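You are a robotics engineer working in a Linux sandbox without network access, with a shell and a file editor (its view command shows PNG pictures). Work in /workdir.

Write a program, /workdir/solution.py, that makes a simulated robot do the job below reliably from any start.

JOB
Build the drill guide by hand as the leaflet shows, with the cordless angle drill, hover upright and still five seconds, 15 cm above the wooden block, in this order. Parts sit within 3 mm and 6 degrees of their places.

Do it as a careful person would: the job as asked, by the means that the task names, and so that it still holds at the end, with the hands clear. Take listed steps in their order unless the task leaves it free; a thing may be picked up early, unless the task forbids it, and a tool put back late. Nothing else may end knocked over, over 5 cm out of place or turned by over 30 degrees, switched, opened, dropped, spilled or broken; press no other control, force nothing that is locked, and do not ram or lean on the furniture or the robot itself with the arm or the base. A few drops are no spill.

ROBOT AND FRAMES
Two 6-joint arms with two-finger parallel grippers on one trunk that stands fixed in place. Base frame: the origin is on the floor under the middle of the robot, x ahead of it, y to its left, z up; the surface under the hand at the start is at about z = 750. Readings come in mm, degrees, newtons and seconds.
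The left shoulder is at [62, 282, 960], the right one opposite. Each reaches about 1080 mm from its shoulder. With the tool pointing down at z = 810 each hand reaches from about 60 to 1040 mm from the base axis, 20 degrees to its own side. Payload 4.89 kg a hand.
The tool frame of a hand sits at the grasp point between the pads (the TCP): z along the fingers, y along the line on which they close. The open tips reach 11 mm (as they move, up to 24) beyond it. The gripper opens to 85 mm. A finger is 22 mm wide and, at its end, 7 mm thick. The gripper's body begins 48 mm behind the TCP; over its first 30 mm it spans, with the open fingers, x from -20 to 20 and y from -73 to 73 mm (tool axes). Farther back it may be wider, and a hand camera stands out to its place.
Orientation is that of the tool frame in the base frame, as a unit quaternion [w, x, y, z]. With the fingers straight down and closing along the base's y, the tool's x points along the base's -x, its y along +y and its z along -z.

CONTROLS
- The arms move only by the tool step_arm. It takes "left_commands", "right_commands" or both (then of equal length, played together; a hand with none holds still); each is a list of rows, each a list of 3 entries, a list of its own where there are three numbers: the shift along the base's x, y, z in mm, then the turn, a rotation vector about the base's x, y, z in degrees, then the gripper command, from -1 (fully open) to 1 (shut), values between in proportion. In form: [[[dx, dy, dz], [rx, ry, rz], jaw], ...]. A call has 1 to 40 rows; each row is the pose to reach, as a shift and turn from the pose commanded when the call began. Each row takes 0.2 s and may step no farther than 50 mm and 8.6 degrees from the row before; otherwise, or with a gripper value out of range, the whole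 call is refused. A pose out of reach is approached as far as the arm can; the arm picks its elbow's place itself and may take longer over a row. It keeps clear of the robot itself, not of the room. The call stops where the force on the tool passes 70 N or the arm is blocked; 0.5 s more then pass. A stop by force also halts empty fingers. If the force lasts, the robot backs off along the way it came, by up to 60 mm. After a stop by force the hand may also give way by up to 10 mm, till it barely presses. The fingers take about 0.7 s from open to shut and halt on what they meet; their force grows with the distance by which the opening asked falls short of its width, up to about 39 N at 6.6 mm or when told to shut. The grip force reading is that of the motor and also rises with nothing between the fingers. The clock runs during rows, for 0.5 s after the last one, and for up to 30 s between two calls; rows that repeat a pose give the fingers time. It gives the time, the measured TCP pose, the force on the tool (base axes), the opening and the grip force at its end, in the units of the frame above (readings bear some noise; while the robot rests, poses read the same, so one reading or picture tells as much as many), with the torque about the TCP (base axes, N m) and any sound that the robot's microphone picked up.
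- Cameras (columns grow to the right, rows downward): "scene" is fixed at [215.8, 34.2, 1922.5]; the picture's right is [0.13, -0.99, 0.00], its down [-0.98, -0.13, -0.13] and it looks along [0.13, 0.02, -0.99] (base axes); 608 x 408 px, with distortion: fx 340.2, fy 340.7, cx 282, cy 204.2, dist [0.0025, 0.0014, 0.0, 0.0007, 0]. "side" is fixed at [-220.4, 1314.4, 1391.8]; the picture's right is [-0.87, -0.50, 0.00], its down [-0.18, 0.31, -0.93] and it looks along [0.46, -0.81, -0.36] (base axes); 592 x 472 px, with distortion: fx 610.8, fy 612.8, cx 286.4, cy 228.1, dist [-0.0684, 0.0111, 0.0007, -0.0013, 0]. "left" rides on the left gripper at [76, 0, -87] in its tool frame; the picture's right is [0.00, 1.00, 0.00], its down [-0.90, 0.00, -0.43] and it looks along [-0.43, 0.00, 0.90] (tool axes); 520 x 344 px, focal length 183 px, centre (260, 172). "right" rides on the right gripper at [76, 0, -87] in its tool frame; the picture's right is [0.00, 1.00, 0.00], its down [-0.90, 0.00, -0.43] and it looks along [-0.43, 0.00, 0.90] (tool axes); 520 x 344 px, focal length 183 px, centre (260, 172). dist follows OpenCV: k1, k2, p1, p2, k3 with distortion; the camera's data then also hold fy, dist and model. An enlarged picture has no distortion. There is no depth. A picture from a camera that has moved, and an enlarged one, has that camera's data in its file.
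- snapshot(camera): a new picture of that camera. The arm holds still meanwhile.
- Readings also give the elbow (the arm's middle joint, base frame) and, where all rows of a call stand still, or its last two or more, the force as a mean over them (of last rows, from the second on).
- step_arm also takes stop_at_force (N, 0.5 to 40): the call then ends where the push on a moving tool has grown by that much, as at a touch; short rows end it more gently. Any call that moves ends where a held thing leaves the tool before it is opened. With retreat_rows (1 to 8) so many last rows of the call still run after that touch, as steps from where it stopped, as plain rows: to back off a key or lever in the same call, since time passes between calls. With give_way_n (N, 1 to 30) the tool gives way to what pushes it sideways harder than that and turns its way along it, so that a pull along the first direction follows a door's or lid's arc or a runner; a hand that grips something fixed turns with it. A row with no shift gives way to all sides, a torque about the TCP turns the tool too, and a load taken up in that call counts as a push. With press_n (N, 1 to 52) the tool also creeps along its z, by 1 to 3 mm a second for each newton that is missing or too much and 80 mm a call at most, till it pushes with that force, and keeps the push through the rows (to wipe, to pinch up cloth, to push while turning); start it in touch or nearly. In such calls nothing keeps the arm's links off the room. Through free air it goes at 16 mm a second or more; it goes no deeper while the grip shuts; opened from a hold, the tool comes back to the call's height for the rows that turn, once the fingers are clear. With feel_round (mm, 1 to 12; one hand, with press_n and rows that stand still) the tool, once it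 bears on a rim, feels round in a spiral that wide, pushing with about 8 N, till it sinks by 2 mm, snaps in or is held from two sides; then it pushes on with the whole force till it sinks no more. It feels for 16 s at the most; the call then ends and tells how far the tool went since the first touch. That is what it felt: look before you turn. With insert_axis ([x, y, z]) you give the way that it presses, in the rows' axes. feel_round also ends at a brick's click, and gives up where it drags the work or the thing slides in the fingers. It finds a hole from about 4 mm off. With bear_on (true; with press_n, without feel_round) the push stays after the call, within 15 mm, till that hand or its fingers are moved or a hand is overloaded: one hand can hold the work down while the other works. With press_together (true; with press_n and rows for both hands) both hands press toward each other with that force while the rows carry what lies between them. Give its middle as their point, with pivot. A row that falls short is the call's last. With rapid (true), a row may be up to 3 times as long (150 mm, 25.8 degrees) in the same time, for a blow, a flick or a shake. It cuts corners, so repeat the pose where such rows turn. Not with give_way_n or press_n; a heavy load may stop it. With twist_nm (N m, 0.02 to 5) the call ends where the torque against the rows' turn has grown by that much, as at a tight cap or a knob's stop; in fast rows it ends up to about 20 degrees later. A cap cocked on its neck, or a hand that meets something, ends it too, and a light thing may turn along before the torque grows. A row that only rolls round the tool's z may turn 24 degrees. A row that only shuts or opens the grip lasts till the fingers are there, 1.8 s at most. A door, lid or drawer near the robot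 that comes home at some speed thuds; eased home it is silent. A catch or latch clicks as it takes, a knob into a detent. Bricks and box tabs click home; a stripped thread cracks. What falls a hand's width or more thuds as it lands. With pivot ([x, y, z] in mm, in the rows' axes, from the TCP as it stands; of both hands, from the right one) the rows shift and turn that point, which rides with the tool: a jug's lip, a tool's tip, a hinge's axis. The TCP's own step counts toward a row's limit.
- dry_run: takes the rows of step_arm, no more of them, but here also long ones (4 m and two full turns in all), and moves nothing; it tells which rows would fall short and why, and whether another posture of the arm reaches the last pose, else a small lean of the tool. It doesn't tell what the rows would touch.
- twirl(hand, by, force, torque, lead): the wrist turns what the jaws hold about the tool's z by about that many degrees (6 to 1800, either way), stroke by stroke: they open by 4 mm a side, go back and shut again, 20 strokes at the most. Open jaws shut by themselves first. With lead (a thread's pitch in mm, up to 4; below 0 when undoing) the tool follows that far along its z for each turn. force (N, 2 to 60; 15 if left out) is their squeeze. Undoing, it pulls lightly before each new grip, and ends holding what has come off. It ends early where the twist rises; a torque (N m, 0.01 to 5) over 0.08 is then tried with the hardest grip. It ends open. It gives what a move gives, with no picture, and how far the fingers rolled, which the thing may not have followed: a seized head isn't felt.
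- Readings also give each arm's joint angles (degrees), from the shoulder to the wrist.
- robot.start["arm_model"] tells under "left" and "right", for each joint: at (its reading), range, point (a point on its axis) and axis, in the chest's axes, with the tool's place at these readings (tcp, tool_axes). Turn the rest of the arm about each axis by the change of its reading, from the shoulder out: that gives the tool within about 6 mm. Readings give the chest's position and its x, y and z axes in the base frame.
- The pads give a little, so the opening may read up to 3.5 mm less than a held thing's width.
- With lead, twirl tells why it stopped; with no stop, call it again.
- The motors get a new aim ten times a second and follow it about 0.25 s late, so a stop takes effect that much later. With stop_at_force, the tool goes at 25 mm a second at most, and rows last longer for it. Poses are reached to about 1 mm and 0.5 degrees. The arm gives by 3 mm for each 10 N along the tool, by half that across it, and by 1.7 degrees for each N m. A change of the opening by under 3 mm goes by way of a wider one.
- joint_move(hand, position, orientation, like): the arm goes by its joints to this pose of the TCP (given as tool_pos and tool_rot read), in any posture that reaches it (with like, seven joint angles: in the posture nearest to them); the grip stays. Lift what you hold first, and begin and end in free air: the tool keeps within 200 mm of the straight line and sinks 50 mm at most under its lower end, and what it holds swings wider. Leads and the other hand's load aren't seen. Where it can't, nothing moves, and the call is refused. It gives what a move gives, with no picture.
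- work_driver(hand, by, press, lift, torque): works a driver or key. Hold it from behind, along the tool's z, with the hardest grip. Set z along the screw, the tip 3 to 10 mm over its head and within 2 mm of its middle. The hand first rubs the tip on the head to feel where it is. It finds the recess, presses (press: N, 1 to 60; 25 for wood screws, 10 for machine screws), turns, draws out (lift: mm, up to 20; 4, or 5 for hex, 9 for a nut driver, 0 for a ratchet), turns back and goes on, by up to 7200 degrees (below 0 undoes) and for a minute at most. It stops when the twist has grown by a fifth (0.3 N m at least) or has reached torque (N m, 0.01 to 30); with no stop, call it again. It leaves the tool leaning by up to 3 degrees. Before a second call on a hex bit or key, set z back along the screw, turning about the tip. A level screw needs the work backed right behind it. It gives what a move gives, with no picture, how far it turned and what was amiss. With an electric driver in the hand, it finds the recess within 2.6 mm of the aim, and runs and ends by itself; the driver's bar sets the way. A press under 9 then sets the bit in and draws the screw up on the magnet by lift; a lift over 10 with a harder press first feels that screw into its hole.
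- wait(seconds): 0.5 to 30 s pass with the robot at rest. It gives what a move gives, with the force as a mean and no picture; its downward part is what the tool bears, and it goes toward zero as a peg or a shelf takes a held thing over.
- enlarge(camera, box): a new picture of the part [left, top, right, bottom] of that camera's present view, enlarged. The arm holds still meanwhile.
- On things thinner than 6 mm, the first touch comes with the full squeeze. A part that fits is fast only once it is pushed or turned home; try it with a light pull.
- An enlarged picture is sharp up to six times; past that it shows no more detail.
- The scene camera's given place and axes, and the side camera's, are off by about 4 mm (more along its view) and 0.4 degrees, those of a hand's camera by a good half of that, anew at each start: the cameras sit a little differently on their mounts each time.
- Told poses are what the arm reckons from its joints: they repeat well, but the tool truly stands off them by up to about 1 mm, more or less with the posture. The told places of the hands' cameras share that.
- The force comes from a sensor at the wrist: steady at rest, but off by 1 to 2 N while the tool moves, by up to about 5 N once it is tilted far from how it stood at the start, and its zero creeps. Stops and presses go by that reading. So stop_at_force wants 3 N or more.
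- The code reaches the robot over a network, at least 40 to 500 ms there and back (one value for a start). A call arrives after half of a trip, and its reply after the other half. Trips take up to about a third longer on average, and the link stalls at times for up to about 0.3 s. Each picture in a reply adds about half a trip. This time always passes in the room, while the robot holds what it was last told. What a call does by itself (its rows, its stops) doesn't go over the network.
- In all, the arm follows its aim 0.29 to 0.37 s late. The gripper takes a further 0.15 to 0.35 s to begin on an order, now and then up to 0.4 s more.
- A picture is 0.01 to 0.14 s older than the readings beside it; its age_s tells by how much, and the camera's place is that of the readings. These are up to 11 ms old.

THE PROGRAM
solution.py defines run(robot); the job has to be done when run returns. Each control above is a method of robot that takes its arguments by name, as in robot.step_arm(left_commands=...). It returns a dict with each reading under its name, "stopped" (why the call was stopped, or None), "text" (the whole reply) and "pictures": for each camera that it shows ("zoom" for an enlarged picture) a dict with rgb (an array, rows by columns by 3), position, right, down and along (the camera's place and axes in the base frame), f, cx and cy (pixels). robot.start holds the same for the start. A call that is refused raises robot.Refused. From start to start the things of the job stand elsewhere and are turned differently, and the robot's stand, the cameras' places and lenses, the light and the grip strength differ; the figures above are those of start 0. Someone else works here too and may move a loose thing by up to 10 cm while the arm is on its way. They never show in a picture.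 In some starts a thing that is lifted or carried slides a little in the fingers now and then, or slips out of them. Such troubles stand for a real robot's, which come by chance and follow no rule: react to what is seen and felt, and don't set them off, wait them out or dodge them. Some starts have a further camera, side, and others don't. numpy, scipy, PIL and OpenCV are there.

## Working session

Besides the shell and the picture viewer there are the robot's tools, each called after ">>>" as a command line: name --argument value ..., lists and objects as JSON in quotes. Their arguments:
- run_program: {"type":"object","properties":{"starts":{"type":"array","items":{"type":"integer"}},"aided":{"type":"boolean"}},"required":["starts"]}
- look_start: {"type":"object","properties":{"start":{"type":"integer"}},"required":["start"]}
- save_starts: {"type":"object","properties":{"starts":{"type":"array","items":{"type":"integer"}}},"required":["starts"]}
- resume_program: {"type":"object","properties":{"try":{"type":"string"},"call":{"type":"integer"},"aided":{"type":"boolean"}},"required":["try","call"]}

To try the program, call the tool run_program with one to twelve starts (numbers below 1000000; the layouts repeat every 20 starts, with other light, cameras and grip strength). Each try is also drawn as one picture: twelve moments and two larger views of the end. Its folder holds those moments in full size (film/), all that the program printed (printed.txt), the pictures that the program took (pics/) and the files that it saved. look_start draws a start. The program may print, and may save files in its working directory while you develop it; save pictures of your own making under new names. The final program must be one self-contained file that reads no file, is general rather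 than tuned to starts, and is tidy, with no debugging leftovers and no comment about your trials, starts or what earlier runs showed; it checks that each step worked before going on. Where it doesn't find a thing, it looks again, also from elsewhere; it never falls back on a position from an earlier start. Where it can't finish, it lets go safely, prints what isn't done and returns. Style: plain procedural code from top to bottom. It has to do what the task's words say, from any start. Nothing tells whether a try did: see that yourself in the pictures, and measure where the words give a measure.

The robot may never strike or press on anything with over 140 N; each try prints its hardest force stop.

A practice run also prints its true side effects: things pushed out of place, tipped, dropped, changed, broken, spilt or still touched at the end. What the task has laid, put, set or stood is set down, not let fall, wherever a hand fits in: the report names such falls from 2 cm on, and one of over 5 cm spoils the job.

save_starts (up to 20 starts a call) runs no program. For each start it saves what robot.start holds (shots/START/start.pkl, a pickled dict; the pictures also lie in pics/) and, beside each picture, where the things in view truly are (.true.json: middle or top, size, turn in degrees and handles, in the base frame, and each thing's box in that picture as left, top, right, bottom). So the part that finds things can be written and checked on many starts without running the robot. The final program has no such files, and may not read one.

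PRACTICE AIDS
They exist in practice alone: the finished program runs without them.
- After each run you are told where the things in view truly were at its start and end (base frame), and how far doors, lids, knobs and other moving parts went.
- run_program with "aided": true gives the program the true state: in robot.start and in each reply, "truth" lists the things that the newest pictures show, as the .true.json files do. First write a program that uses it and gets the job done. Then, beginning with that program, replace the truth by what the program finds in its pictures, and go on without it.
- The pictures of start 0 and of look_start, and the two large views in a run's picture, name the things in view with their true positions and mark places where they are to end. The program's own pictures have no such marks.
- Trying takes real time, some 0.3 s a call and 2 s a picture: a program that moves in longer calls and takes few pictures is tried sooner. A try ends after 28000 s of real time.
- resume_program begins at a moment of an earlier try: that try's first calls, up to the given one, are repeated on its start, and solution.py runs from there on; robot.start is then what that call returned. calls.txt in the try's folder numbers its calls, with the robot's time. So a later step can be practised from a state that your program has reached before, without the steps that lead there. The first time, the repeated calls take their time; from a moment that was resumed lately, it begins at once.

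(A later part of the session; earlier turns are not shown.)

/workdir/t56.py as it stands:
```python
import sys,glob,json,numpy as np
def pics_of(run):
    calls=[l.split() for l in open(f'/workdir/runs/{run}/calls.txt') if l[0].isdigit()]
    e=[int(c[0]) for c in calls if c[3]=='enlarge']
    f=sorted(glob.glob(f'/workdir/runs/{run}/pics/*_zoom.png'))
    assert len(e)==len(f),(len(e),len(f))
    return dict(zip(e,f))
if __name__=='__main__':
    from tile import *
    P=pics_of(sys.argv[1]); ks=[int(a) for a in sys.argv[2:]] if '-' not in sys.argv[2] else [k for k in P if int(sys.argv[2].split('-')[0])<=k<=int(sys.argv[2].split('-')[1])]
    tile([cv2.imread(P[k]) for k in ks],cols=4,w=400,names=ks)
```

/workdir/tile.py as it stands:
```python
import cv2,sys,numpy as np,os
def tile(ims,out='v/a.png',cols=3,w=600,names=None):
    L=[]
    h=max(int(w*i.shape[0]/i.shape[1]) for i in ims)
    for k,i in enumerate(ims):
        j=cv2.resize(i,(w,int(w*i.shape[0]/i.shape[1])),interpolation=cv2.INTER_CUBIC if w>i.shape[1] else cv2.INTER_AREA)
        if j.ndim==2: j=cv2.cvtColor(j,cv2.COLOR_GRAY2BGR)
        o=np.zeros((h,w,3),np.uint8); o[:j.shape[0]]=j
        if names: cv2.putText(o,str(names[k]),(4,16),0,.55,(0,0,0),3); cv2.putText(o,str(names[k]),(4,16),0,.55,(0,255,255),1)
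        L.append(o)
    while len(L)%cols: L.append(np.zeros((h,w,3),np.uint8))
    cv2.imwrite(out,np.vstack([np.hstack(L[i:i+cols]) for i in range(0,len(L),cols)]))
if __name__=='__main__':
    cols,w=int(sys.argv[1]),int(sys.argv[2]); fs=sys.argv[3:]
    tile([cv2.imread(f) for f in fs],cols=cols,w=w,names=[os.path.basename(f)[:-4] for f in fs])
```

```bash
cd /workdir; for r in runs/042_* runs/043_*; do echo -n "$(basename $r):$(grep wait $r/calls.txt | awk '{printf "%s,", $1}') "; done; echo; python - <<'EOF'
from t56 import pics_of
for r in ('043_start511','043_start513'):
    print(r,[k for k in pics_of(r) if k>135])
EOF
python - <<'EOF'
from t56 import pics_of
from tile import *
P=pics_of('043_start511'); ks=[k for k in P if 140<=k<=182]
tile([cv2.imread(P[k]) for k in ks],cols=6,w=260,names=ks)
EOF
```

```text
042_start500:336, 042_start501:243, 042_start502:207, 042_start503:205, 042_start504:230, 042_start505:203, 042_start506:228, 042_start507:224, 042_start508:207, 042_start509:204, 043_start510:245, 043_start511:229, 043_start512:231, 043_start513:315, 043_start514:204, 043_start515:204, 043_start516:205, 043_start517:205, 043_start518:215, 043_start519:206, 
043_start511 [136, 141, 143, 146, 149, 152, 154, 156, 158, 163, 165, 167, 170, 178, 180, 182, 184, 185, 186, 189, 191, 194, 197, 199, 201, 203, 208, 210, 212, 215, 217, 220, 221, 224, 226, 228, 230, 232, 235, 239, 240]
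043_start513 [137, 140, 143, 145, 147, 149, 154, 156, 158, 163, 165, 167, 170, 173, 175, 177, 179, 184, 186, 188, 191, 194, 196, 198, 200, 205, 207, 209, 212, 220, 222, 224, 226, 227, 228, 231, 233, 237, 240, 242, 244, 251, 253, 256, 259, 264, 266, 268, 270, 271, 272, 275, 277, 281, 284, 286, 288, 290, 295, 297, 299, 301, 303, 306, 307, 310, 312, 314, 316, 318, 321, 325, 326]
```

View /workdir/v/a.png

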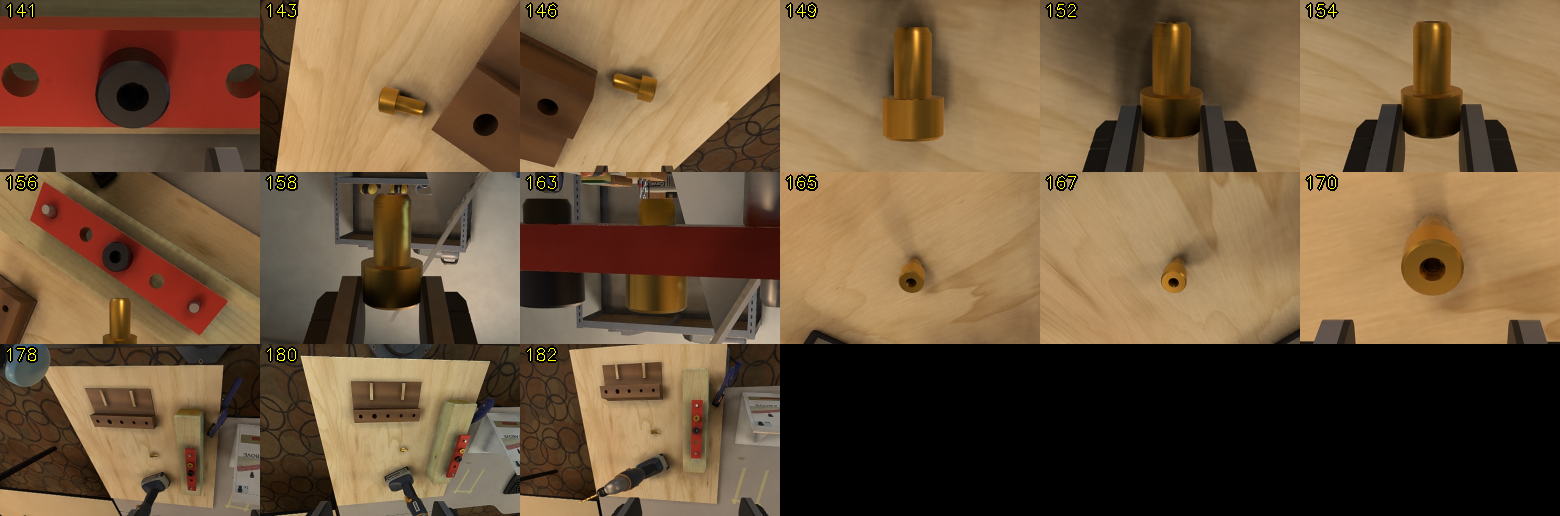

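```bash
cd /workdir && cat > probe.py <<'EOF'
def run(robot):
    print({k: v for k, v in robot.start.items() if k.endswith(("grip_width", "tool_pos"))})
    seen = {}
    for cam in ("scene", "left", "right"):
        for t in robot.snapshot(camera=cam).get("truth") or []:
            seen[t["name"], tuple(t["centre"])] = t
    for t in seen.values():
        if "angle drill" in t["name"] or "block" in t["name"] or "gold drill bush" in t["name"]:
            print(t["name"], t["centre"], "tilt", t.get("tilt"), t.get("foot_top_z"))
EOF
cp probe.py solution.py
```

```text
(no output)
```

>>> resume_program --try "043_start511" --call 171 --aided true

```text
start 511: the program ran to its end; ended at 439 s after 3 calls; force stops 0; side effects: none; picture: runs/044_start511/film.png
truly, at the start (base frame, mm): guide post middle [526.0, -116.0, 799.0], turned 55.0 degrees; guide post middle [579.0, -279.0, 799.0], turned -104.0 degrees; guide bar middle [289.0, -188.0, 785.0], turned 109.0 degrees; gold drill bushing middle [515.0, -227.0, 779.0], turned -59.0 degrees; black drill bushing middle [572.0, -64.0, 779.0], turned 126.0 degrees; gold drill bushing middle [406.0, -365.0, 771.0], turned -18.0 degrees; cordless angle drill middle [678.0, -138.0, 956.0], turned -65.0 degrees; wooden block middle [506.0, 58.0, 806.0], turned 90.0 degrees; gold drill bit middle [705.0, -195.0, 1074.0], turned -36.0 degrees; drill chuck middle [687.0, -156.0, 1074.0], turned to -0.0 degrees (shut 0.0, open 360.0); drill direction switch middle [675.0, -130.0, 974.0], slid to -0.0 (shut -5.0, open 5.0); drill trigger middle [680.0, -142.0, 941.0], slid to -0.0 (shut 0.0, open 7.0); bar clamp middle [374.0, 155.0, 681.0], turned 152.0 degrees; two amp-hour battery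 pack middle [679.0, -140.0, 798.0], turned -65.0 degrees; guide parts board middle [335.0, -210.0, 781.0], turned -90.0 degrees; plywood sheet middle [532.0, -159.0, 756.0], turned 90.0 degrees
truly, at the end (base frame, mm): guide post middle [601.0, 69.0, 858.0], turned 70.0 degrees; guide post middle [448.0, 70.0, 858.0], turned 150.0 degrees; guide bar middle [525.0, 69.0, 878.0], turned 180.0 degrees; gold drill bushing middle [528.0, -124.0, 771.0], turned -22.0 degrees; black drill bushing middle [525.0, 69.0, 880.0], turned 110.0 degrees; gold drill bushing middle [487.0, 70.0, 880.0], turned 90.0 degrees; cordless angle drill middle [678.0, -138.0, 956.0], turned -65.0 degrees; wooden block middle [507.0, 57.0, 806.0], turned 90.0 degrees; plywood sheet middle [532.0, -159.0, 756.0], turned 90.0 degrees; guide parts board middle [335.0, -210.0, 781.0], turned -90.0 degrees; two amp-hour battery pack middle [679.0, -140.0, 798.0], turned -65.0 degrees; drill trigger middle [680.0, -142.0, 941.0], slid to -0.0 (shut 0.0, open 7.0); drill direction switch middle [675.0, -130.0, 974.0], slid to -0.0 (shut -5.0, open 5.0); drill chuck middle [687.0, -156.0, 1074.0], turned to -0.0 degrees (shut 0.0, open 360.0); gold drill bit middle [705.0, -195.0, 1074.0], turned -37.0 degrees; bar clamp middle [374.0, 155.0, 681.0], turned 152.0 degrees
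truly, parts that move: drill chuck turns from 0 (shut) to 360 (open) degrees: -0 at the start, -0 to -0 on the way, -0 at the end; drill direction switch slides from -5 (shut) to 5 (open) mm: -0 at the start, -0 to -0 on the way, -0 at the end; drill trigger slides from 0 (shut) to 7 (open) mm: -0 at the start, -0 to -0 on the way, -0 at the end; sliding clamp jaw slides from 0 (shut) to 135 (open) mm: 41.7 at the start, 41.7 to 41.7 on the way, 41.7 at the end
{'left_tool_pos': [514.2, -226.5, 810.4], 'left_grip_width': 36.4, 'right_tool_pos': [420.4, -499.7, 1241.6], 'right_grip_width': 85.2}
gold drill bushing [528.0, -124.0, 771.0] tilt 79 [754.0, 788.0]
gold drill bushing [487.0, 70.0, 880.0] tilt 0 [863.0, 898.0]
cordless angle drill [678.0, -138.0, 956.0] tilt 0 [818.0, 1093.0]
wooden block [507.0, 57.0, 806.0] tilt 0 [762.0, 851.0]
```

```bash
cd /workdir && cp final_042.py solution.py
```

```text
(no output)
```

```bash
cd /workdir && cat > probe.py <<'EOF'
def run(robot):
    seen = {}
    for cam in ("scene", "left", "right"):
        for t in robot.snapshot(camera=cam).get("truth") or []:
            seen[t["name"]] = t
    d, b = seen["cordless angle drill"], seen["wooden block"]
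    print("HOVER", d["centre"], "tilt", d.get("tilt"), "gap", d["foot_top_z"][0] - 56 - b["foot_top_z"][1], "block", b["centre"])
EOF
cp probe.py solution.py
```

```text
(no output)
```

>>> resume_program --try "043_start510" --call 245 --aided true

```text
start 510: the program ran to its end; ended at 713 s after 3 calls; force stops 0; side effects: none; picture: runs/045_start510/film.png
truly, at the start (base frame, mm): guide post middle [511.0, -110.0, 799.0], turned 16.0 degrees; guide post middle [627.0, 114.0, 799.0], turned 153.0 degrees; guide bar middle [350.0, -60.0, 785.0], turned -90.0 degrees; gold drill bushing middle [518.0, 114.0, 779.0], turned 69.0 degrees; black drill bushing middle [602.0, 1.0, 779.0], turned -133.0 degrees; gold drill bushing middle [511.0, 33.0, 779.0], turned -79.0 degrees; cordless angle drill middle [728.0, 13.0, 956.0], turned -65.0 degrees; wooden block middle [556.0, 208.0, 806.0], turned 90.0 degrees; gold drill bit middle [755.0, -45.0, 1074.0], turned -36.0 degrees; drill chuck middle [737.0, -6.0, 1074.0], turned to -0.0 degrees (shut 0.0, open 360.0); drill direction switch middle [725.0, 20.0, 974.0], slid to -0.0 (shut -5.0, open 5.0); drill trigger middle [730.0, 9.0, 941.0], slid to -0.0 (shut 0.0, open 7.0); bar clamp middle [424.0, 305.0, 681.0], turned 152.0 degrees
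truly, at the end (base frame, mm): guide post middle [651.0, 220.0, 858.0], turned 31.0 degrees; guide post middle [499.0, 219.0, 858.0], turned 168.0 degrees; guide bar middle [575.0, 220.0, 878.0], turned 0.0 degrees; gold drill bushing middle [537.0, 220.0, 880.0], turned 171.0 degrees; black drill bushing middle [575.0, 220.0, 880.0], turned -117.0 degrees; gold drill bushing middle [613.0, 220.0, 880.0], turned -64.0 degrees; cordless angle drill middle [560.0, 215.0, 1194.0], turned -66.0 degrees; wooden block middle [556.0, 208.0, 806.0], turned 90.0 degrees; drill trigger middle [562.0, 211.0, 1179.0], slid to -0.0 (shut 0.0, open 7.0); drill direction switch middle [557.0, 223.0, 1212.0], slid to 0.0 (shut -5.0, open 5.0); two amp-hour battery pack middle [560.0, 211.0, 1036.0], turned -66.0 degrees; drill chuck middle [570.0, 198.0, 1313.0], turned to 0.0 degrees (shut 0.0, open 360.0); gold drill bit middle [588.0, 159.0, 1313.0], turned -130.0 degrees; bar clamp middle [424.0, 305.0, 681.0], turned 152.0 degrees; drill guide leaflet middle [536.0, 595.0, 883.0], turned -89.0 degrees; plywood sheet middle [582.0, -8.0, 756.0], turned 90.0 degrees
truly, parts that move: drill chuck turns from 0 (shut) to 360 (open) degrees: -0 at the start, -0 to -0 on the way, 0 at the end; drill direction switch slides from -5 (shut) to 5 (open) mm: -0 at the start, -0 to -0 on the way, 0 at the end; drill trigger slides from 0 (shut) to 7 (open) mm: -0 at the start, -0 to -0 on the way, -0 at the end; sliding clamp jaw slides from 0 (shut) to 135 (open) mm: 41.7 at the start, 41.7 to 41.7 on the way, 41.7 at the end
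HOVER [560.0, 215.0, 1194.0] tilt 1 gap 149.0 block [556.0, 208.0, 806.0]
```

>>> resume_program --try "043_start511" --call 229 --aided true

```text
start 511: the program ran to its end; ended at 596 s after 3 calls; force stops 0; side effects: none; picture: runs/046_start511/film.png
truly, at the start (base frame, mm): guide post middle [526.0, -116.0, 799.0], turned 55.0 degrees; guide post middle [579.0, -279.0, 799.0], turned -104.0 degrees; guide bar middle [289.0, -188.0, 785.0], turned 109.0 degrees; gold drill bushing middle [515.0, -227.0, 779.0], turned -59.0 degrees; black drill bushing middle [572.0, -64.0, 779.0], turned 126.0 degrees; gold drill bushing middle [406.0, -365.0, 771.0], turned -18.0 degrees; cordless angle drill middle [678.0, -138.0, 956.0], turned -65.0 degrees; wooden block middle [506.0, 58.0, 806.0], turned 90.0 degrees; gold drill bit middle [705.0, -195.0, 1074.0], turned -36.0 degrees; drill chuck middle [687.0, -156.0, 1074.0], turned to -0.0 degrees (shut 0.0, open 360.0); drill direction switch middle [675.0, -130.0, 974.0], slid to -0.0 (shut -5.0, open 5.0); drill trigger middle [680.0, -142.0, 941.0], slid to -0.0 (shut 0.0, open 7.0); bar clamp middle [374.0, 155.0, 681.0], turned 152.0 degrees; two amp-hour battery pack middle [679.0, -140.0, 798.0], turned -65.0 degrees; guide parts board middle [335.0, -210.0, 781.0], turned -90.0 degrees; plywood sheet middle [532.0, -159.0, 756.0], turned 90.0 degrees
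truly, at the end (base frame, mm): guide post middle [601.0, 69.0, 858.0], turned 70.0 degrees; guide post middle [448.0, 70.0, 858.0], turned 150.0 degrees; guide bar middle [525.0, 69.0, 878.0], turned 180.0 degrees; gold drill bushing middle [563.0, 69.0, 880.0], turned -121.0 degrees; black drill bushing middle [525.0, 69.0, 880.0], turned 110.0 degrees; gold drill bushing middle [487.0, 70.0, 880.0], turned 90.0 degrees; cordless angle drill middle [511.0, 63.0, 1195.0], turned -64.0 degrees; wooden block middle [507.0, 58.0, 806.0], turned 90.0 degrees; drill trigger middle [512.0, 59.0, 1180.0], slid to -0.0 (shut 0.0, open 7.0); drill direction switch middle [507.0, 70.0, 1213.0], slid to 0.0 (shut -5.0, open 5.0); two amp-hour battery pack middle [511.0, 60.0, 1037.0], turned -64.0 degrees; drill chuck middle [520.0, 45.0, 1313.0], turned to 0.0 degrees (shut 0.0, open 360.0); gold drill bit middle [539.0, 6.0, 1313.0], turned -142.0 degrees; bar clamp middle [374.0, 155.0, 681.0], turned 152.0 degrees; drill guide leaflet middle [487.0, 434.0, 883.0], turned -93.0 degrees; plywood sheet middle [532.0, -158.0, 756.0], turned 90.0 degrees
truly, parts that move: drill chuck turns from 0 (shut) to 360 (open) degrees: -0 at the start, -0 to -0 on the way, 0 at the end; drill direction switch slides from -5 (shut) to 5 (open) mm: -0 at the start, -0 to -0 on the way, 0 at the end; drill trigger slides from 0 (shut) to 7 (open) mm: -0 at the start, -0 to -0 on the way, -0 at the end
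HOVER [511.0, 63.0, 1195.0] tilt 0 gap 150.0 block [507.0, 58.0, 806.0]
```

>>> resume_program --try "043_start512" --call 231 --aided true

```text
start 512: the program ran to its end; ended at 614 s after 3 calls; force stops 0; side effects: none; picture: runs/047_start512/film.png
truly, at the start (base frame, mm): guide post middle [587.0, 16.0, 799.0], turned -179.0 degrees; guide post middle [549.0, 116.0, 799.0], turned -124.0 degrees; guide bar middle [335.0, -172.0, 779.0], turned 76.0 degrees; gold drill bushing middle [645.0, -132.0, 779.0], turned -57.0 degrees; black drill bushing middle [506.0, -231.0, 779.0], turned -32.0 degrees; gold drill bushing middle [688.0, -89.0, 779.0], turned 176.0 degrees; cordless angle drill middle [728.0, 12.0, 956.0], turned -65.0 degrees; wooden block middle [556.0, 208.0, 806.0], turned 90.0 degrees; gold drill bit middle [755.0, -45.0, 1074.0], turned -35.0 degrees; drill chuck middle [737.0, -6.0, 1074.0], turned to -0.0 degrees (shut 0.0, open 360.0); drill direction switch middle [725.0, 20.0, 974.0], slid to -0.0 (shut -5.0, open 5.0); bar clamp middle [424.0, 305.0, 681.0], turned 152.0 degrees
truly, at the end (base frame, mm): guide post middle [651.0, 220.0, 858.0], turned -88.0 degrees; guide post middle [499.0, 219.0, 858.0], turned -123.0 degrees; guide bar middle [574.0, 219.0, 878.0], turned -180.0 degrees; gold drill bushing middle [537.0, 218.0, 880.0], turned -26.0 degrees; black drill bushing middle [575.0, 219.0, 880.0], turned 43.0 degrees; gold drill bushing middle [612.0, 219.0, 880.0], turned 148.0 degrees; cordless angle drill middle [554.0, 208.0, 1195.0], turned -64.0 degrees; wooden block middle [557.0, 207.0, 806.0], turned 90.0 degrees; drill trigger middle [556.0, 204.0, 1180.0], slid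 to -0.0 (shut 0.0, open 7.0); drill direction switch middle [551.0, 215.0, 1213.0], slid to -0.0 (shut -5.0, open 5.0); two amp-hour battery pack middle [557.0, 208.0, 1037.0], turned -64.0 degrees; drill chuck middle [562.0, 188.0, 1313.0], turned to 0.0 degrees (shut 0.0, open 360.0); gold drill bit middle [581.0, 150.0, 1313.0], turned 49.0 degrees; bar clamp middle [424.0, 305.0, 681.0], turned 152.0 degrees; plywood sheet middle [582.0, -8.0, 756.0], turned 90.0 degrees; drill guide leaflet middle [575.0, 589.0, 883.0], turned -83.0 degrees
truly, parts that move: drill chuck turns from 0 (shut) to 360 (open) degrees: -0 at the start, -0 to -0 on the way, 0 at the end; drill direction switch slides from -5 (shut) to 5 (open) mm: -0 at the start, -0 to -0 on the way, -0 at the end; sliding clamp jaw slides from 0 (shut) to 135 (open) mm: 41.7 at the start, 41.7 to 41.7 on the way, 41.7 at the end; clamp pump lever turns from 0 (shut) to 19 (open) degrees: -0 at the start, -0 to -0 on the way, -0 at the end; drill trigger slides from 0 (shut) to 7 (open) mm: -0 at the start, -0 to -0 on the way, -0 at the end
HOVER [554.0, 208.0, 1195.0] tilt 1 gap 150.0 block [557.0, 207.0, 806.0]
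```

>>> resume_program --try "043_start513" --call 315 --aided true

```text
start 513: the program ran to its end; ended at 799 s after 3 calls; force stops 0; side effects: none; picture: runs/048_start513/film.png
truly, at the start (base frame, mm): guide post middle [382.0, -163.0, 799.0], turned 73.0 degrees; guide post middle [427.0, 12.0, 799.0], turned -45.0 degrees; guide bar middle [262.0, -35.0, 779.0], turned 95.0 degrees; gold drill bushing middle [560.0, 116.0, 779.0], turned -50.0 degrees; black drill bushing middle [494.0, 122.0, 779.0], turned 124.0 degrees; gold drill bushing middle [467.0, -12.0, 779.0], turned -173.0 degrees; cordless angle drill middle [678.0, 62.0, 956.0], turned -65.0 degrees; wooden block middle [455.0, 207.0, 806.0], turned -92.0 degrees; gold drill bit middle [705.0, 5.0, 1074.0], turned -34.0 degrees; drill chuck middle [687.0, 44.0, 1074.0], turned to -0.0 degrees (shut 0.0, open 360.0); drill direction switch middle [675.0, 70.0, 974.0], slid to -0.0 (shut -5.0, open 5.0); drill trigger middle [680.0, 58.0, 941.0], slid to -0.0 (shut 0.0, open 7.0); two amp-hour battery pack middle [679.0, 60.0, 798.0], turned -65.0 degrees; plywood sheet middle [532.0, 41.0, 756.0], turned 90.0 degrees; guide parts board middle [335.0, -10.0, 781.0], turned -90.0 degrees
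truly, at the end (base frame, mm): guide post middle [511.0, 194.0, 858.0], turned 106.0 degrees; guide post middle [359.0, 202.0, 858.0], turned 6.0 degrees; guide bar middle [436.0, 198.0, 878.0], turned -3.0 degrees; gold drill bushing middle [398.0, 200.0, 880.0], turned -3.0 degrees; black drill bushing middle [436.0, 198.0, 880.0], turned 122.0 degrees; gold drill bushing middle [474.0, 196.0, 880.0], turned -145.0 degrees; cordless angle drill middle [456.0, 214.0, 1195.0], turned -51.0 degrees; wooden block middle [453.0, 209.0, 806.0], turned -93.0 degrees; drill trigger middle [459.0, 211.0, 1180.0], slid to -0.0 (shut 0.0, open 7.0); drill direction switch middle [451.0, 221.0, 1213.0], slid to 0.0 (shut -5.0, open 5.0); two amp-hour battery pack middle [458.0, 211.0, 1037.0], turned -51.0 degrees; drill chuck middle [469.0, 200.0, 1313.0], turned to 0.0 degrees (shut 0.0, open 360.0); gold drill bit middle [496.0, 166.0, 1313.0], turned -99.0 degrees; bar clamp middle [374.0, 355.0, 681.0], turned 152.0 degrees; plywood sheet middle [531.0, 41.0, 756.0], turned 90.0 degrees; guide parts board middle [335.0, -10.0, 781.0], turned -90.0 degrees
truly, parts that move: drill chuck turns from 0 (shut) to 360 (open) degrees: -0 at the start, -0 to -0 on the way, 0 at the end; drill direction switch slides from -5 (shut) to 5 (open) mm: -0 at the start, -0 to -0 on the way, 0 at the end; drill trigger slides from 0 (shut) to 7 (open) mm: -0 at the start, -0 to -0 on the way, -0 at the end; sliding clamp jaw slides from 0 (shut) to 135 (open) mm: 41.7 at the start, 41.7 to 41.7 on the way, 41.7 at the end; clamp pump lever turns from 0 (shut) to 19 (open) degrees: -0 at the start, -0 to -0 on the way, -0 at the end
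HOVER [456.0, 214.0, 1195.0] tilt 1 gap 149.0 block [453.0, 209.0, 806.0]
```

>>> resume_program --try "043_start514" --call 204 --aided true

```text
start 514: the program ran to its end; ended at 519 s after 3 calls; force stops 0; side effects: none; picture: runs/049_start514/film.png
truly, at the start (base frame, mm): guide post middle [534.0, -86.0, 799.0], turned 140.0 degrees; guide post middle [439.0, -24.0, 799.0], turned 81.0 degrees; guide bar middle [314.0, -188.0, 783.0], turned -94.0 degrees; gold drill bushing middle [444.0, -268.0, 779.0], turned -23.0 degrees; black drill bushing middle [419.0, -76.0, 779.0], turned -140.0 degrees; gold drill bushing middle [421.0, -206.0, 779.0], turned -113.0 degrees; cordless angle drill middle [678.0, -38.0, 956.0], turned -65.0 degrees; wooden block middle [506.0, 158.0, 806.0], turned 90.0 degrees; gold drill bit middle [705.0, -95.0, 1074.0], turned -35.0 degrees; drill chuck middle [687.0, -56.0, 1074.0], turned to -0.0 degrees (shut 0.0, open 360.0); drill direction switch middle [675.0, -30.0, 974.0], slid to -0.0 (shut -5.0, open 5.0); drill trigger middle [680.0, -42.0, 941.0], slid to -0.0 (shut 0.0, open 7.0); bar clamp middle [374.0, 255.0, 681.0], turned 152.0 degrees; drill guide leaflet middle [518.0, 521.0, 883.0], turned -86.0 degrees; masking tape strip middle [752.0, 359.0, 750.0], turned 170.0 degrees; two amp-hour battery pack middle [679.0, -40.0, 798.0], turned -65.0 degrees
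truly, at the end (base frame, mm): guide post middle [449.0, 169.0, 858.0], turned 155.0 degrees; guide post middle [601.0, 169.0, 858.0], turned 80.0 degrees; guide bar middle [525.0, 169.0, 878.0], turned 0.0 degrees; gold drill bushing middle [487.0, 169.0, 880.0], turned 21.0 degrees; black drill bushing middle [525.0, 169.0, 880.0], turned -95.0 degrees; gold drill bushing middle [563.0, 169.0, 880.0], turned -67.0 degrees; cordless angle drill middle [510.0, 162.0, 1194.0], turned -65.0 degrees; wooden block middle [506.0, 158.0, 806.0], turned 90.0 degrees; drill trigger middle [512.0, 158.0, 1179.0], slid to -0.0 (shut 0.0, open 7.0); drill direction switch middle [507.0, 169.0, 1212.0], slid to 0.0 (shut -5.0, open 5.0); two amp-hour battery pack middle [511.0, 160.0, 1036.0], turned -65.0 degrees; drill chuck middle [519.0, 143.0, 1312.0], turned to 0.0 degrees (shut 0.0, open 360.0); gold drill bit middle [538.0, 104.0, 1312.0], turned 128.0 degrees; bar clamp middle [374.0, 255.0, 681.0], turned 152.0 degrees; drill guide leaflet middle [518.0, 521.0, 883.0], turned -86.0 degrees; plywood sheet middle [532.0, -58.0, 756.0], turned 90.0 degrees
truly, parts that move: drill chuck turns from 0 (shut) to 360 (open) degrees: -0 at the start, -0 to -0 on the way, 0 at the end; drill direction switch slides from -5 (shut) to 5 (open) mm: -0 at the start, -0 to -0 on the way, 0 at the end; drill trigger slides from 0 (shut) to 7 (open) mm: -0 at the start, -0 to -0 on the way, -0 at the end; sliding clamp jaw slides from 0 (shut) to 135 (open) mm: 41.7 at the start, 41.7 to 41.7 on the way, 41.7 at the end; clamp pump lever turns from 0 (shut) to 19 (open) degrees: -0 at the start, -0 to -0 on the way, -0 at the end
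HOVER [510.0, 162.0, 1194.0] tilt 0 gap 149.0 block [506.0, 158.0, 806.0]
```

>>> resume_program --try "043_start515" --call 204 --aided true

```text
start 515: the program ran to its end; ended at 483 s after 3 calls; force stops 0; side effects: none; picture: runs/050_start515/film.png
truly, at the start (base frame, mm): guide post middle [569.0, -99.0, 799.0], turned -146.0 degrees; guide post middle [537.0, -265.0, 799.0], turned 26.0 degrees; guide bar middle [298.0, -11.0, 772.0], turned 98.0 degrees; gold drill bushing middle [620.0, -198.0, 779.0], turned -6.0 degrees; black drill bushing middle [467.0, -10.0, 779.0], turned -22.0 degrees; gold drill bushing middle [576.0, -148.0, 779.0], turned 46.0 degrees; cordless angle drill middle [728.0, -38.0, 956.0], turned -65.0 degrees; wooden block middle [585.0, 110.0, 806.0], turned -85.0 degrees; gold drill bit middle [755.0, -95.0, 1074.0], turned -35.0 degrees; drill chuck middle [737.0, -56.0, 1074.0], turned to -0.0 degrees (shut 0.0, open 360.0); drill direction switch middle [725.0, -30.0, 974.0], slid to -0.0 (shut -5.0, open 5.0); drill trigger middle [730.0, -42.0, 941.0], slid to -0.0 (shut 0.0, open 7.0); guide parts board middle [385.0, -110.0, 781.0], turned -90.0 degrees; bar clamp middle [424.0, 255.0, 681.0], turned 152.0 degrees; plywood sheet middle [582.0, -59.0, 756.0], turned 90.0 degrees
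truly, at the end (base frame, mm): guide post middle [492.0, 90.0, 858.0], turned -126.0 degrees; guide post middle [644.0, 103.0, 858.0], turned 15.0 degrees; guide bar middle [568.0, 96.0, 878.0], turned -175.0 degrees; gold drill bushing middle [606.0, 99.0, 880.0], turned 74.0 degrees; black drill bushing middle [568.0, 96.0, 880.0], turned 2.0 degrees; gold drill bushing middle [530.0, 93.0, 880.0], turned 65.0 degrees; cordless angle drill middle [590.0, 114.0, 1193.0], turned -65.0 degrees; wooden block middle [585.0, 110.0, 806.0], turned -85.0 degrees; drill trigger middle [592.0, 110.0, 1178.0], slid to -0.0 (shut 0.0, open 7.0); drill direction switch middle [587.0, 122.0, 1211.0], slid to 0.0 (shut -5.0, open 5.0); two amp-hour battery pack middle [589.0, 111.0, 1035.0], turned -65.0 degrees; drill chuck middle [601.0, 97.0, 1311.0], turned to -0.0 degrees (shut 0.0, open 360.0); gold drill bit middle [620.0, 57.0, 1311.0], turned -161.0 degrees; bar clamp middle [424.0, 255.0, 681.0], turned 152.0 degrees; plywood sheet middle [581.0, -58.0, 756.0], turned 90.0 degrees; drill guide leaflet middle [563.0, 557.0, 883.0], turned -80.0 degrees
truly, parts that move: drill chuck turns from 0 (shut) to 360 (open) degrees: -0 at the start, -0 to -0 on the way, -0 at the end; drill direction switch slides from -5 (shut) to 5 (open) mm: -0 at the start, -0 to -0 on the way, 0 at the end; drill trigger slides from 0 (shut) to 7 (open) mm: -0 at the start, -0 to -0 on the way, -0 at the end; sliding clamp jaw slides from 0 (shut) to 135 (open) mm: 41.7 at the start, 41.7 to 41.7 on the way, 41.7 at the end
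HOVER [590.0, 114.0, 1193.0] tilt 1 gap 148.0 block [585.0, 110.0, 806.0]
```

>>> resume_program --try "043_start516" --call 205 --aided true

```text
start 516: the program ran to its end; ended at 559 s after 3 calls; force stops 0; side effects: none; picture: runs/051_start516/film.png
truly, at the start (base frame, mm): guide post middle [548.0, -105.0, 799.0], turned 8.0 degrees; guide post middle [402.0, 43.0, 799.0], turned -157.0 degrees; guide bar middle [300.0, -110.0, 785.0], turned -90.0 degrees; gold drill bushing middle [591.0, -74.0, 779.0], turned 146.0 degrees; black drill bushing middle [421.0, -48.0, 779.0], turned 98.0 degrees; gold drill bushing middle [509.0, -104.0, 779.0], turned 76.0 degrees; cordless angle drill middle [678.0, -38.0, 956.0], turned -65.0 degrees; wooden block middle [506.0, 158.0, 806.0], turned 90.0 degrees; drill chuck middle [687.0, -56.0, 1074.0], turned to -0.0 degrees (shut 0.0, open 360.0); drill direction switch middle [675.0, -30.0, 974.0], slid to -0.0 (shut -5.0, open 5.0); gold drill bit middle [705.0, -95.0, 1074.0], turned -36.0 degrees; drill trigger middle [680.0, -42.0, 941.0], slid to -0.0 (shut 0.0, open 7.0); two amp-hour battery pack middle [679.0, -40.0, 798.0], turned -65.0 degrees; bar clamp middle [374.0, 255.0, 681.0], turned 152.0 degrees; guide parts board middle [335.0, -110.0, 781.0], turned -90.0 degrees; plywood sheet middle [532.0, -59.0, 756.0], turned 90.0 degrees
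truly, at the end (base frame, mm): guide post middle [601.0, 170.0, 858.0], turned 23.0 degrees; guide post middle [449.0, 170.0, 858.0], turned -141.0 degrees; guide bar middle [525.0, 170.0, 878.0], turned 0.0 degrees; gold drill bushing middle [487.0, 171.0, 880.0], turned 161.0 degrees; black drill bushing middle [525.0, 170.0, 880.0], turned 143.0 degrees; gold drill bushing middle [563.0, 170.0, 880.0], turned 91.0 degrees; cordless angle drill middle [507.0, 162.0, 1193.0], turned -65.0 degrees; wooden block middle [507.0, 158.0, 806.0], turned 90.0 degrees; drill trigger middle [509.0, 158.0, 1178.0], slid to -0.0 (shut 0.0, open 7.0); drill direction switch middle [504.0, 170.0, 1211.0], slid to 0.0 (shut -5.0, open 5.0); two amp-hour battery pack middle [508.0, 159.0, 1035.0], turned -65.0 degrees; drill chuck middle [516.0, 145.0, 1311.0], turned to 0.0 degrees (shut 0.0, open 360.0); gold drill bit middle [534.0, 105.0, 1311.0], turned -98.0 degrees; bar clamp middle [374.0, 255.0, 681.0], turned 152.0 degrees; drill guide leaflet middle [531.0, 558.0, 883.0], turned -96.0 degrees; plywood sheet middle [532.0, -58.0, 756.0], turned 90.0 degrees
truly, parts that move: drill chuck turns from 0 (shut) to 360 (open) degrees: -0 at the start, -0 to -0 on the way, 0 at the end; drill direction switch slides from -5 (shut) to 5 (open) mm: -0 at the start, -0 to -0 on the way, 0 at the end; drill trigger slides from 0 (shut) to 7 (open) mm: -0 at the start, -0 to -0 on the way, -0 at the end; sliding clamp jaw slides from 0 (shut) to 135 (open) mm: 41.7 at the start, 41.7 to 41.7 on the way, 41.7 at the end
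HOVER [507.0, 162.0, 1193.0] tilt 0 gap 148.0 block [507.0, 158.0, 806.0]
```

>>> resume_program --try "043_start517" --call 205 --aided true

```text
start 517: the program ran to its end; ended at 542 s after 3 calls; force stops 0; side effects: none; picture: runs/052_start517/film.png
truly, at the start (base frame, mm): guide post middle [534.0, 4.0, 799.0], turned 124.0 degrees; guide post middle [638.0, 48.0, 799.0], turned 15.0 degrees; guide bar middle [331.0, 42.0, 785.0], turned -77.0 degrees; gold drill bushing middle [586.0, 45.0, 779.0], turned -42.0 degrees; black drill bushing middle [484.0, -101.0, 779.0], turned -114.0 degrees; gold drill bushing middle [626.0, -27.0, 779.0], turned 147.0 degrees; cordless angle drill middle [728.0, 62.0, 956.0], turned -65.0 degrees; wooden block middle [556.0, 258.0, 806.0], turned 90.0 degrees; gold drill bit middle [755.0, 5.0, 1074.0], turned -36.0 degrees; drill chuck middle [737.0, 44.0, 1074.0], turned to 0.0 degrees (shut 0.0, open 360.0); drill direction switch middle [725.0, 70.0, 974.0], slid to -0.0 (shut -5.0, open 5.0); guide parts board middle [385.0, -10.0, 781.0], turned -90.0 degrees; plywood sheet middle [582.0, 41.0, 756.0], turned 90.0 degrees; two amp-hour battery pack middle [729.0, 60.0, 798.0], turned -65.0 degrees; bar clamp middle [424.0, 355.0, 681.0], turned 152.0 degrees
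truly, at the end (base frame, mm): guide post middle [651.0, 270.0, 858.0], turned 139.0 degrees; guide post middle [498.0, 269.0, 858.0], turned 91.0 degrees; guide bar middle [574.0, 269.0, 878.0], turned 0.0 degrees; gold drill bushing middle [612.0, 269.0, 880.0], turned -71.0 degrees; black drill bushing middle [574.0, 269.0, 880.0], turned -68.0 degrees; gold drill bushing middle [536.0, 269.0, 880.0], turned -153.0 degrees; cordless angle drill middle [557.0, 263.0, 1194.0], turned -65.0 degrees; wooden block middle [557.0, 258.0, 806.0], turned 90.0 degrees; drill trigger middle [559.0, 259.0, 1179.0], slid to -0.0 (shut 0.0, open 7.0); drill direction switch middle [554.0, 270.0, 1212.0], slid to 0.0 (shut -5.0, open 5.0); two amp-hour battery pack middle [557.0, 260.0, 1036.0], turned -65.0 degrees; drill chuck middle [566.0, 245.0, 1312.0], turned to 0.0 degrees (shut 0.0, open 360.0); gold drill bit middle [584.0, 206.0, 1312.0], turned -136.0 degrees; bar clamp middle [424.0, 355.0, 681.0], turned 152.0 degrees; plywood sheet middle [582.0, 42.0, 756.0], turned 90.0 degrees; drill guide leaflet middle [523.0, 644.0, 883.0], turned -90.0 degrees
truly, parts that move: drill chuck turns from 0 (shut) to 360 (open) degrees: 0 at the start, 0 to 0 on the way, 0 at the end; drill direction switch slides from -5 (shut) to 5 (open) mm: -0 at the start, -0 to -0 on the way, 0 at the end; sliding clamp jaw slides from 0 (shut) to 135 (open) mm: 41.7 at the start, 41.7 to 41.7 on the way, 41.7 at the end; drill trigger slides from 0 (shut) to 7 (open) mm: -0 at the start, -0 to -0 on the way, -0 at the end
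HOVER [557.0, 263.0, 1194.0] tilt 0 gap 149.0 block [557.0, 258.0, 806.0]
```

>>> resume_program --try "043_start518" --call 215 --aided true

```text
start 518: the program ran to its end; ended at 628 s after 3 calls; force stops 0; side effects: none; picture: runs/053_start518/film.png
truly, at the start (base frame, mm): guide post middle [618.0, -103.0, 799.0], turned -169.0 degrees; guide post middle [524.0, -83.0, 799.0], turned 115.0 degrees; guide bar middle [285.0, 54.0, 779.0], turned -92.0 degrees; gold drill bushing middle [377.0, -195.0, 779.0], turned 93.0 degrees; black drill bushing middle [442.0, -182.0, 779.0], turned 28.0 degrees; gold drill bushing middle [361.0, 80.0, 779.0], turned 18.0 degrees; cordless angle drill middle [678.0, 13.0, 956.0], turned -65.0 degrees; wooden block middle [569.0, 150.0, 806.0], turned 91.0 degrees; gold drill bit middle [705.0, -45.0, 1074.0], turned -36.0 degrees; drill chuck middle [687.0, -6.0, 1074.0], turned to -0.0 degrees (shut 0.0, open 360.0); drill direction switch middle [675.0, 20.0, 974.0], slid to -0.0 (shut -5.0, open 5.0); drill trigger middle [680.0, 9.0, 941.0], slid to -0.0 (shut 0.0, open 7.0); guide parts board middle [335.0, -60.0, 781.0], turned -90.0 degrees; plywood sheet middle [532.0, -8.0, 756.0], turned 90.0 degrees; two amp-hour battery pack middle [679.0, 10.0, 798.0], turned -65.0 degrees; bar clamp middle [374.0, 305.0, 681.0], turned 152.0 degrees
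truly, at the end (base frame, mm): guide post middle [661.0, 164.0, 858.0], turned -141.0 degrees; guide post middle [509.0, 161.0, 858.0], turned -158.0 degrees; guide bar middle [585.0, 162.0, 878.0], turned -179.0 degrees; gold drill bushing middle [546.0, 162.0, 880.0], turned 57.0 degrees; black drill bushing middle [585.0, 162.0, 880.0], turned 67.0 degrees; gold drill bushing middle [623.0, 162.0, 880.0], turned -42.0 degrees; cordless angle drill middle [568.0, 155.0, 1194.0], turned -65.0 degrees; wooden block middle [568.0, 150.0, 806.0], turned 91.0 degrees; drill trigger middle [570.0, 151.0, 1179.0], slid to -0.0 (shut 0.0, open 7.0); drill direction switch middle [564.0, 163.0, 1212.0], slid to 0.0 (shut -5.0, open 5.0); two amp-hour battery pack middle [568.0, 152.0, 1036.0], turned -65.0 degrees; drill chuck middle [577.0, 138.0, 1312.0], turned to 0.0 degrees (shut 0.0, open 360.0); gold drill bit middle [596.0, 98.0, 1312.0], turned -144.0 degrees; plywood sheet middle [532.0, -8.0, 756.0], turned 90.0 degrees; bar clamp middle [374.0, 305.0, 681.0], turned 152.0 degrees; drill guide leaflet middle [527.0, 578.0, 883.0], turned -93.0 degrees
truly, parts that move: drill chuck turns from 0 (shut) to 360 (open) degrees: -0 at the start, -0 to -0 on the way, 0 at the end; drill direction switch slides from -5 (shut) to 5 (open) mm: -0 at the start, -0 to -0 on the way, 0 at the end; drill trigger slides from 0 (shut) to 7 (open) mm: -0 at the start, -0 to -0 on the way, -0 at the end; sliding clamp jaw slides from 0 (shut) to 135 (open) mm: 41.7 at the start, 41.7 to 41.7 on the way, 41.7 at the end
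HOVER [568.0, 155.0, 1194.0] tilt 0 gap 149.0 block [568.0, 150.0, 806.0]
```

>>> resume_program --try "043_start519" --call 206 --aided true

```text
start 519: the program ran to its end; ended at 519 s after 3 calls; force stops 0; side effects: none; picture: runs/054_start519/film.png
truly, at the start (base frame, mm): guide post middle [511.0, -99.0, 799.0], turned -90.0 degrees; guide post middle [563.0, -37.0, 799.0], turned -170.0 degrees; guide bar middle [349.0, -132.0, 785.0], turned 88.0 degrees; gold drill bushing middle [511.0, -24.0, 779.0], turned 63.0 degrees; black drill bushing middle [609.0, 16.0, 779.0], turned 69.0 degrees; gold drill bushing middle [575.0, -129.0, 779.0], turned 83.0 degrees; cordless angle drill middle [728.0, -88.0, 956.0], turned -65.0 degrees; wooden block middle [556.0, 108.0, 806.0], turned 90.0 degrees; gold drill bit middle [755.0, -145.0, 1074.0], turned -36.0 degrees; drill chuck middle [737.0, -106.0, 1074.0], turned to -0.0 degrees (shut 0.0, open 360.0); drill direction switch middle [725.0, -80.0, 974.0], slid to -0.0 (shut -5.0, open 5.0); drill trigger middle [730.0, -92.0, 941.0], slid to -0.0 (shut 0.0, open 7.0); bar clamp middle [424.0, 205.0, 681.0], turned 152.0 degrees; guide parts board middle [385.0, -160.0, 781.0], turned -90.0 degrees
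truly, at the end (base frame, mm): guide post middle [651.0, 120.0, 858.0], turned -60.0 degrees; guide post middle [498.0, 120.0, 858.0], turned -170.0 degrees; guide bar middle [575.0, 119.0, 878.0], turned -180.0 degrees; gold drill bushing middle [614.0, 119.0, 880.0], turned 138.0 degrees; black drill bushing middle [575.0, 119.0, 880.0], turned 114.0 degrees; gold drill bushing middle [537.0, 120.0, 880.0], turned 113.0 degrees; cordless angle drill middle [560.0, 113.0, 1194.0], turned -65.0 degrees; wooden block middle [557.0, 108.0, 806.0], turned 90.0 degrees; drill trigger middle [562.0, 109.0, 1179.0], slid to -0.0 (shut 0.0, open 7.0); drill direction switch middle [557.0, 121.0, 1212.0], slid to 0.0 (shut -5.0, open 5.0); two amp-hour battery pack middle [560.0, 109.0, 1036.0], turned -65.0 degrees; drill chuck middle [569.0, 96.0, 1312.0], turned to 0.0 degrees (shut 0.0, open 360.0); gold drill bit middle [587.0, 57.0, 1313.0], turned -105.0 degrees; bar clamp middle [424.0, 205.0, 681.0], turned 152.0 degrees; drill guide leaflet middle [552.0, 502.0, 883.0], turned -90.0 degrees; plywood sheet middle [582.0, -108.0, 756.0], turned 90.0 degrees
truly, parts that move: drill chuck turns from 0 (shut) to 360 (open) degrees: -0 at the start, -0 to -0 on the way, 0 at the end; drill direction switch slides from -5 (shut) to 5 (open) mm: -0 at the start, -0 to -0 on the way, 0 at the end; drill trigger slides from 0 (shut) to 7 (open) mm: -0 at the start, -0 to -0 on the way, -0 at the end; sliding clamp jaw slides from 0 (shut) to 135 (open) mm: 41.7 at the start, 41.7 to 41.7 on the way, 41.7 at the end
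HOVER [560.0, 113.0, 1194.0] tilt 1 gap 149.0 block [557.0, 108.0, 806.0]
```

```bash
cd /workdir && cp final_042.py solution.py && md5sum solution.py runs/043_start519/solution.py runs/042_start500/solution.py
```

```text
b73aed9bde84eb0b3f0884d24864a0a1  solution.py
b73aed9bde84eb0b3f0884d24864a0a1  runs/043_start519/solution.py
b73aed9bde84eb0b3f0884d24864a0a1  runs/042_start500/solution.py
```

```bash
cd /workdir && md5sum solution.py final_042.py && python3 -m py_compile solution.py && echo compiles && wc -l solution.py
```

```text
b73aed9bde84eb0b3f0884d24864a0a1  solution.py
b73aed9bde84eb0b3f0884d24864a0a1  final_042.py
compiles
1959 solution.py
```

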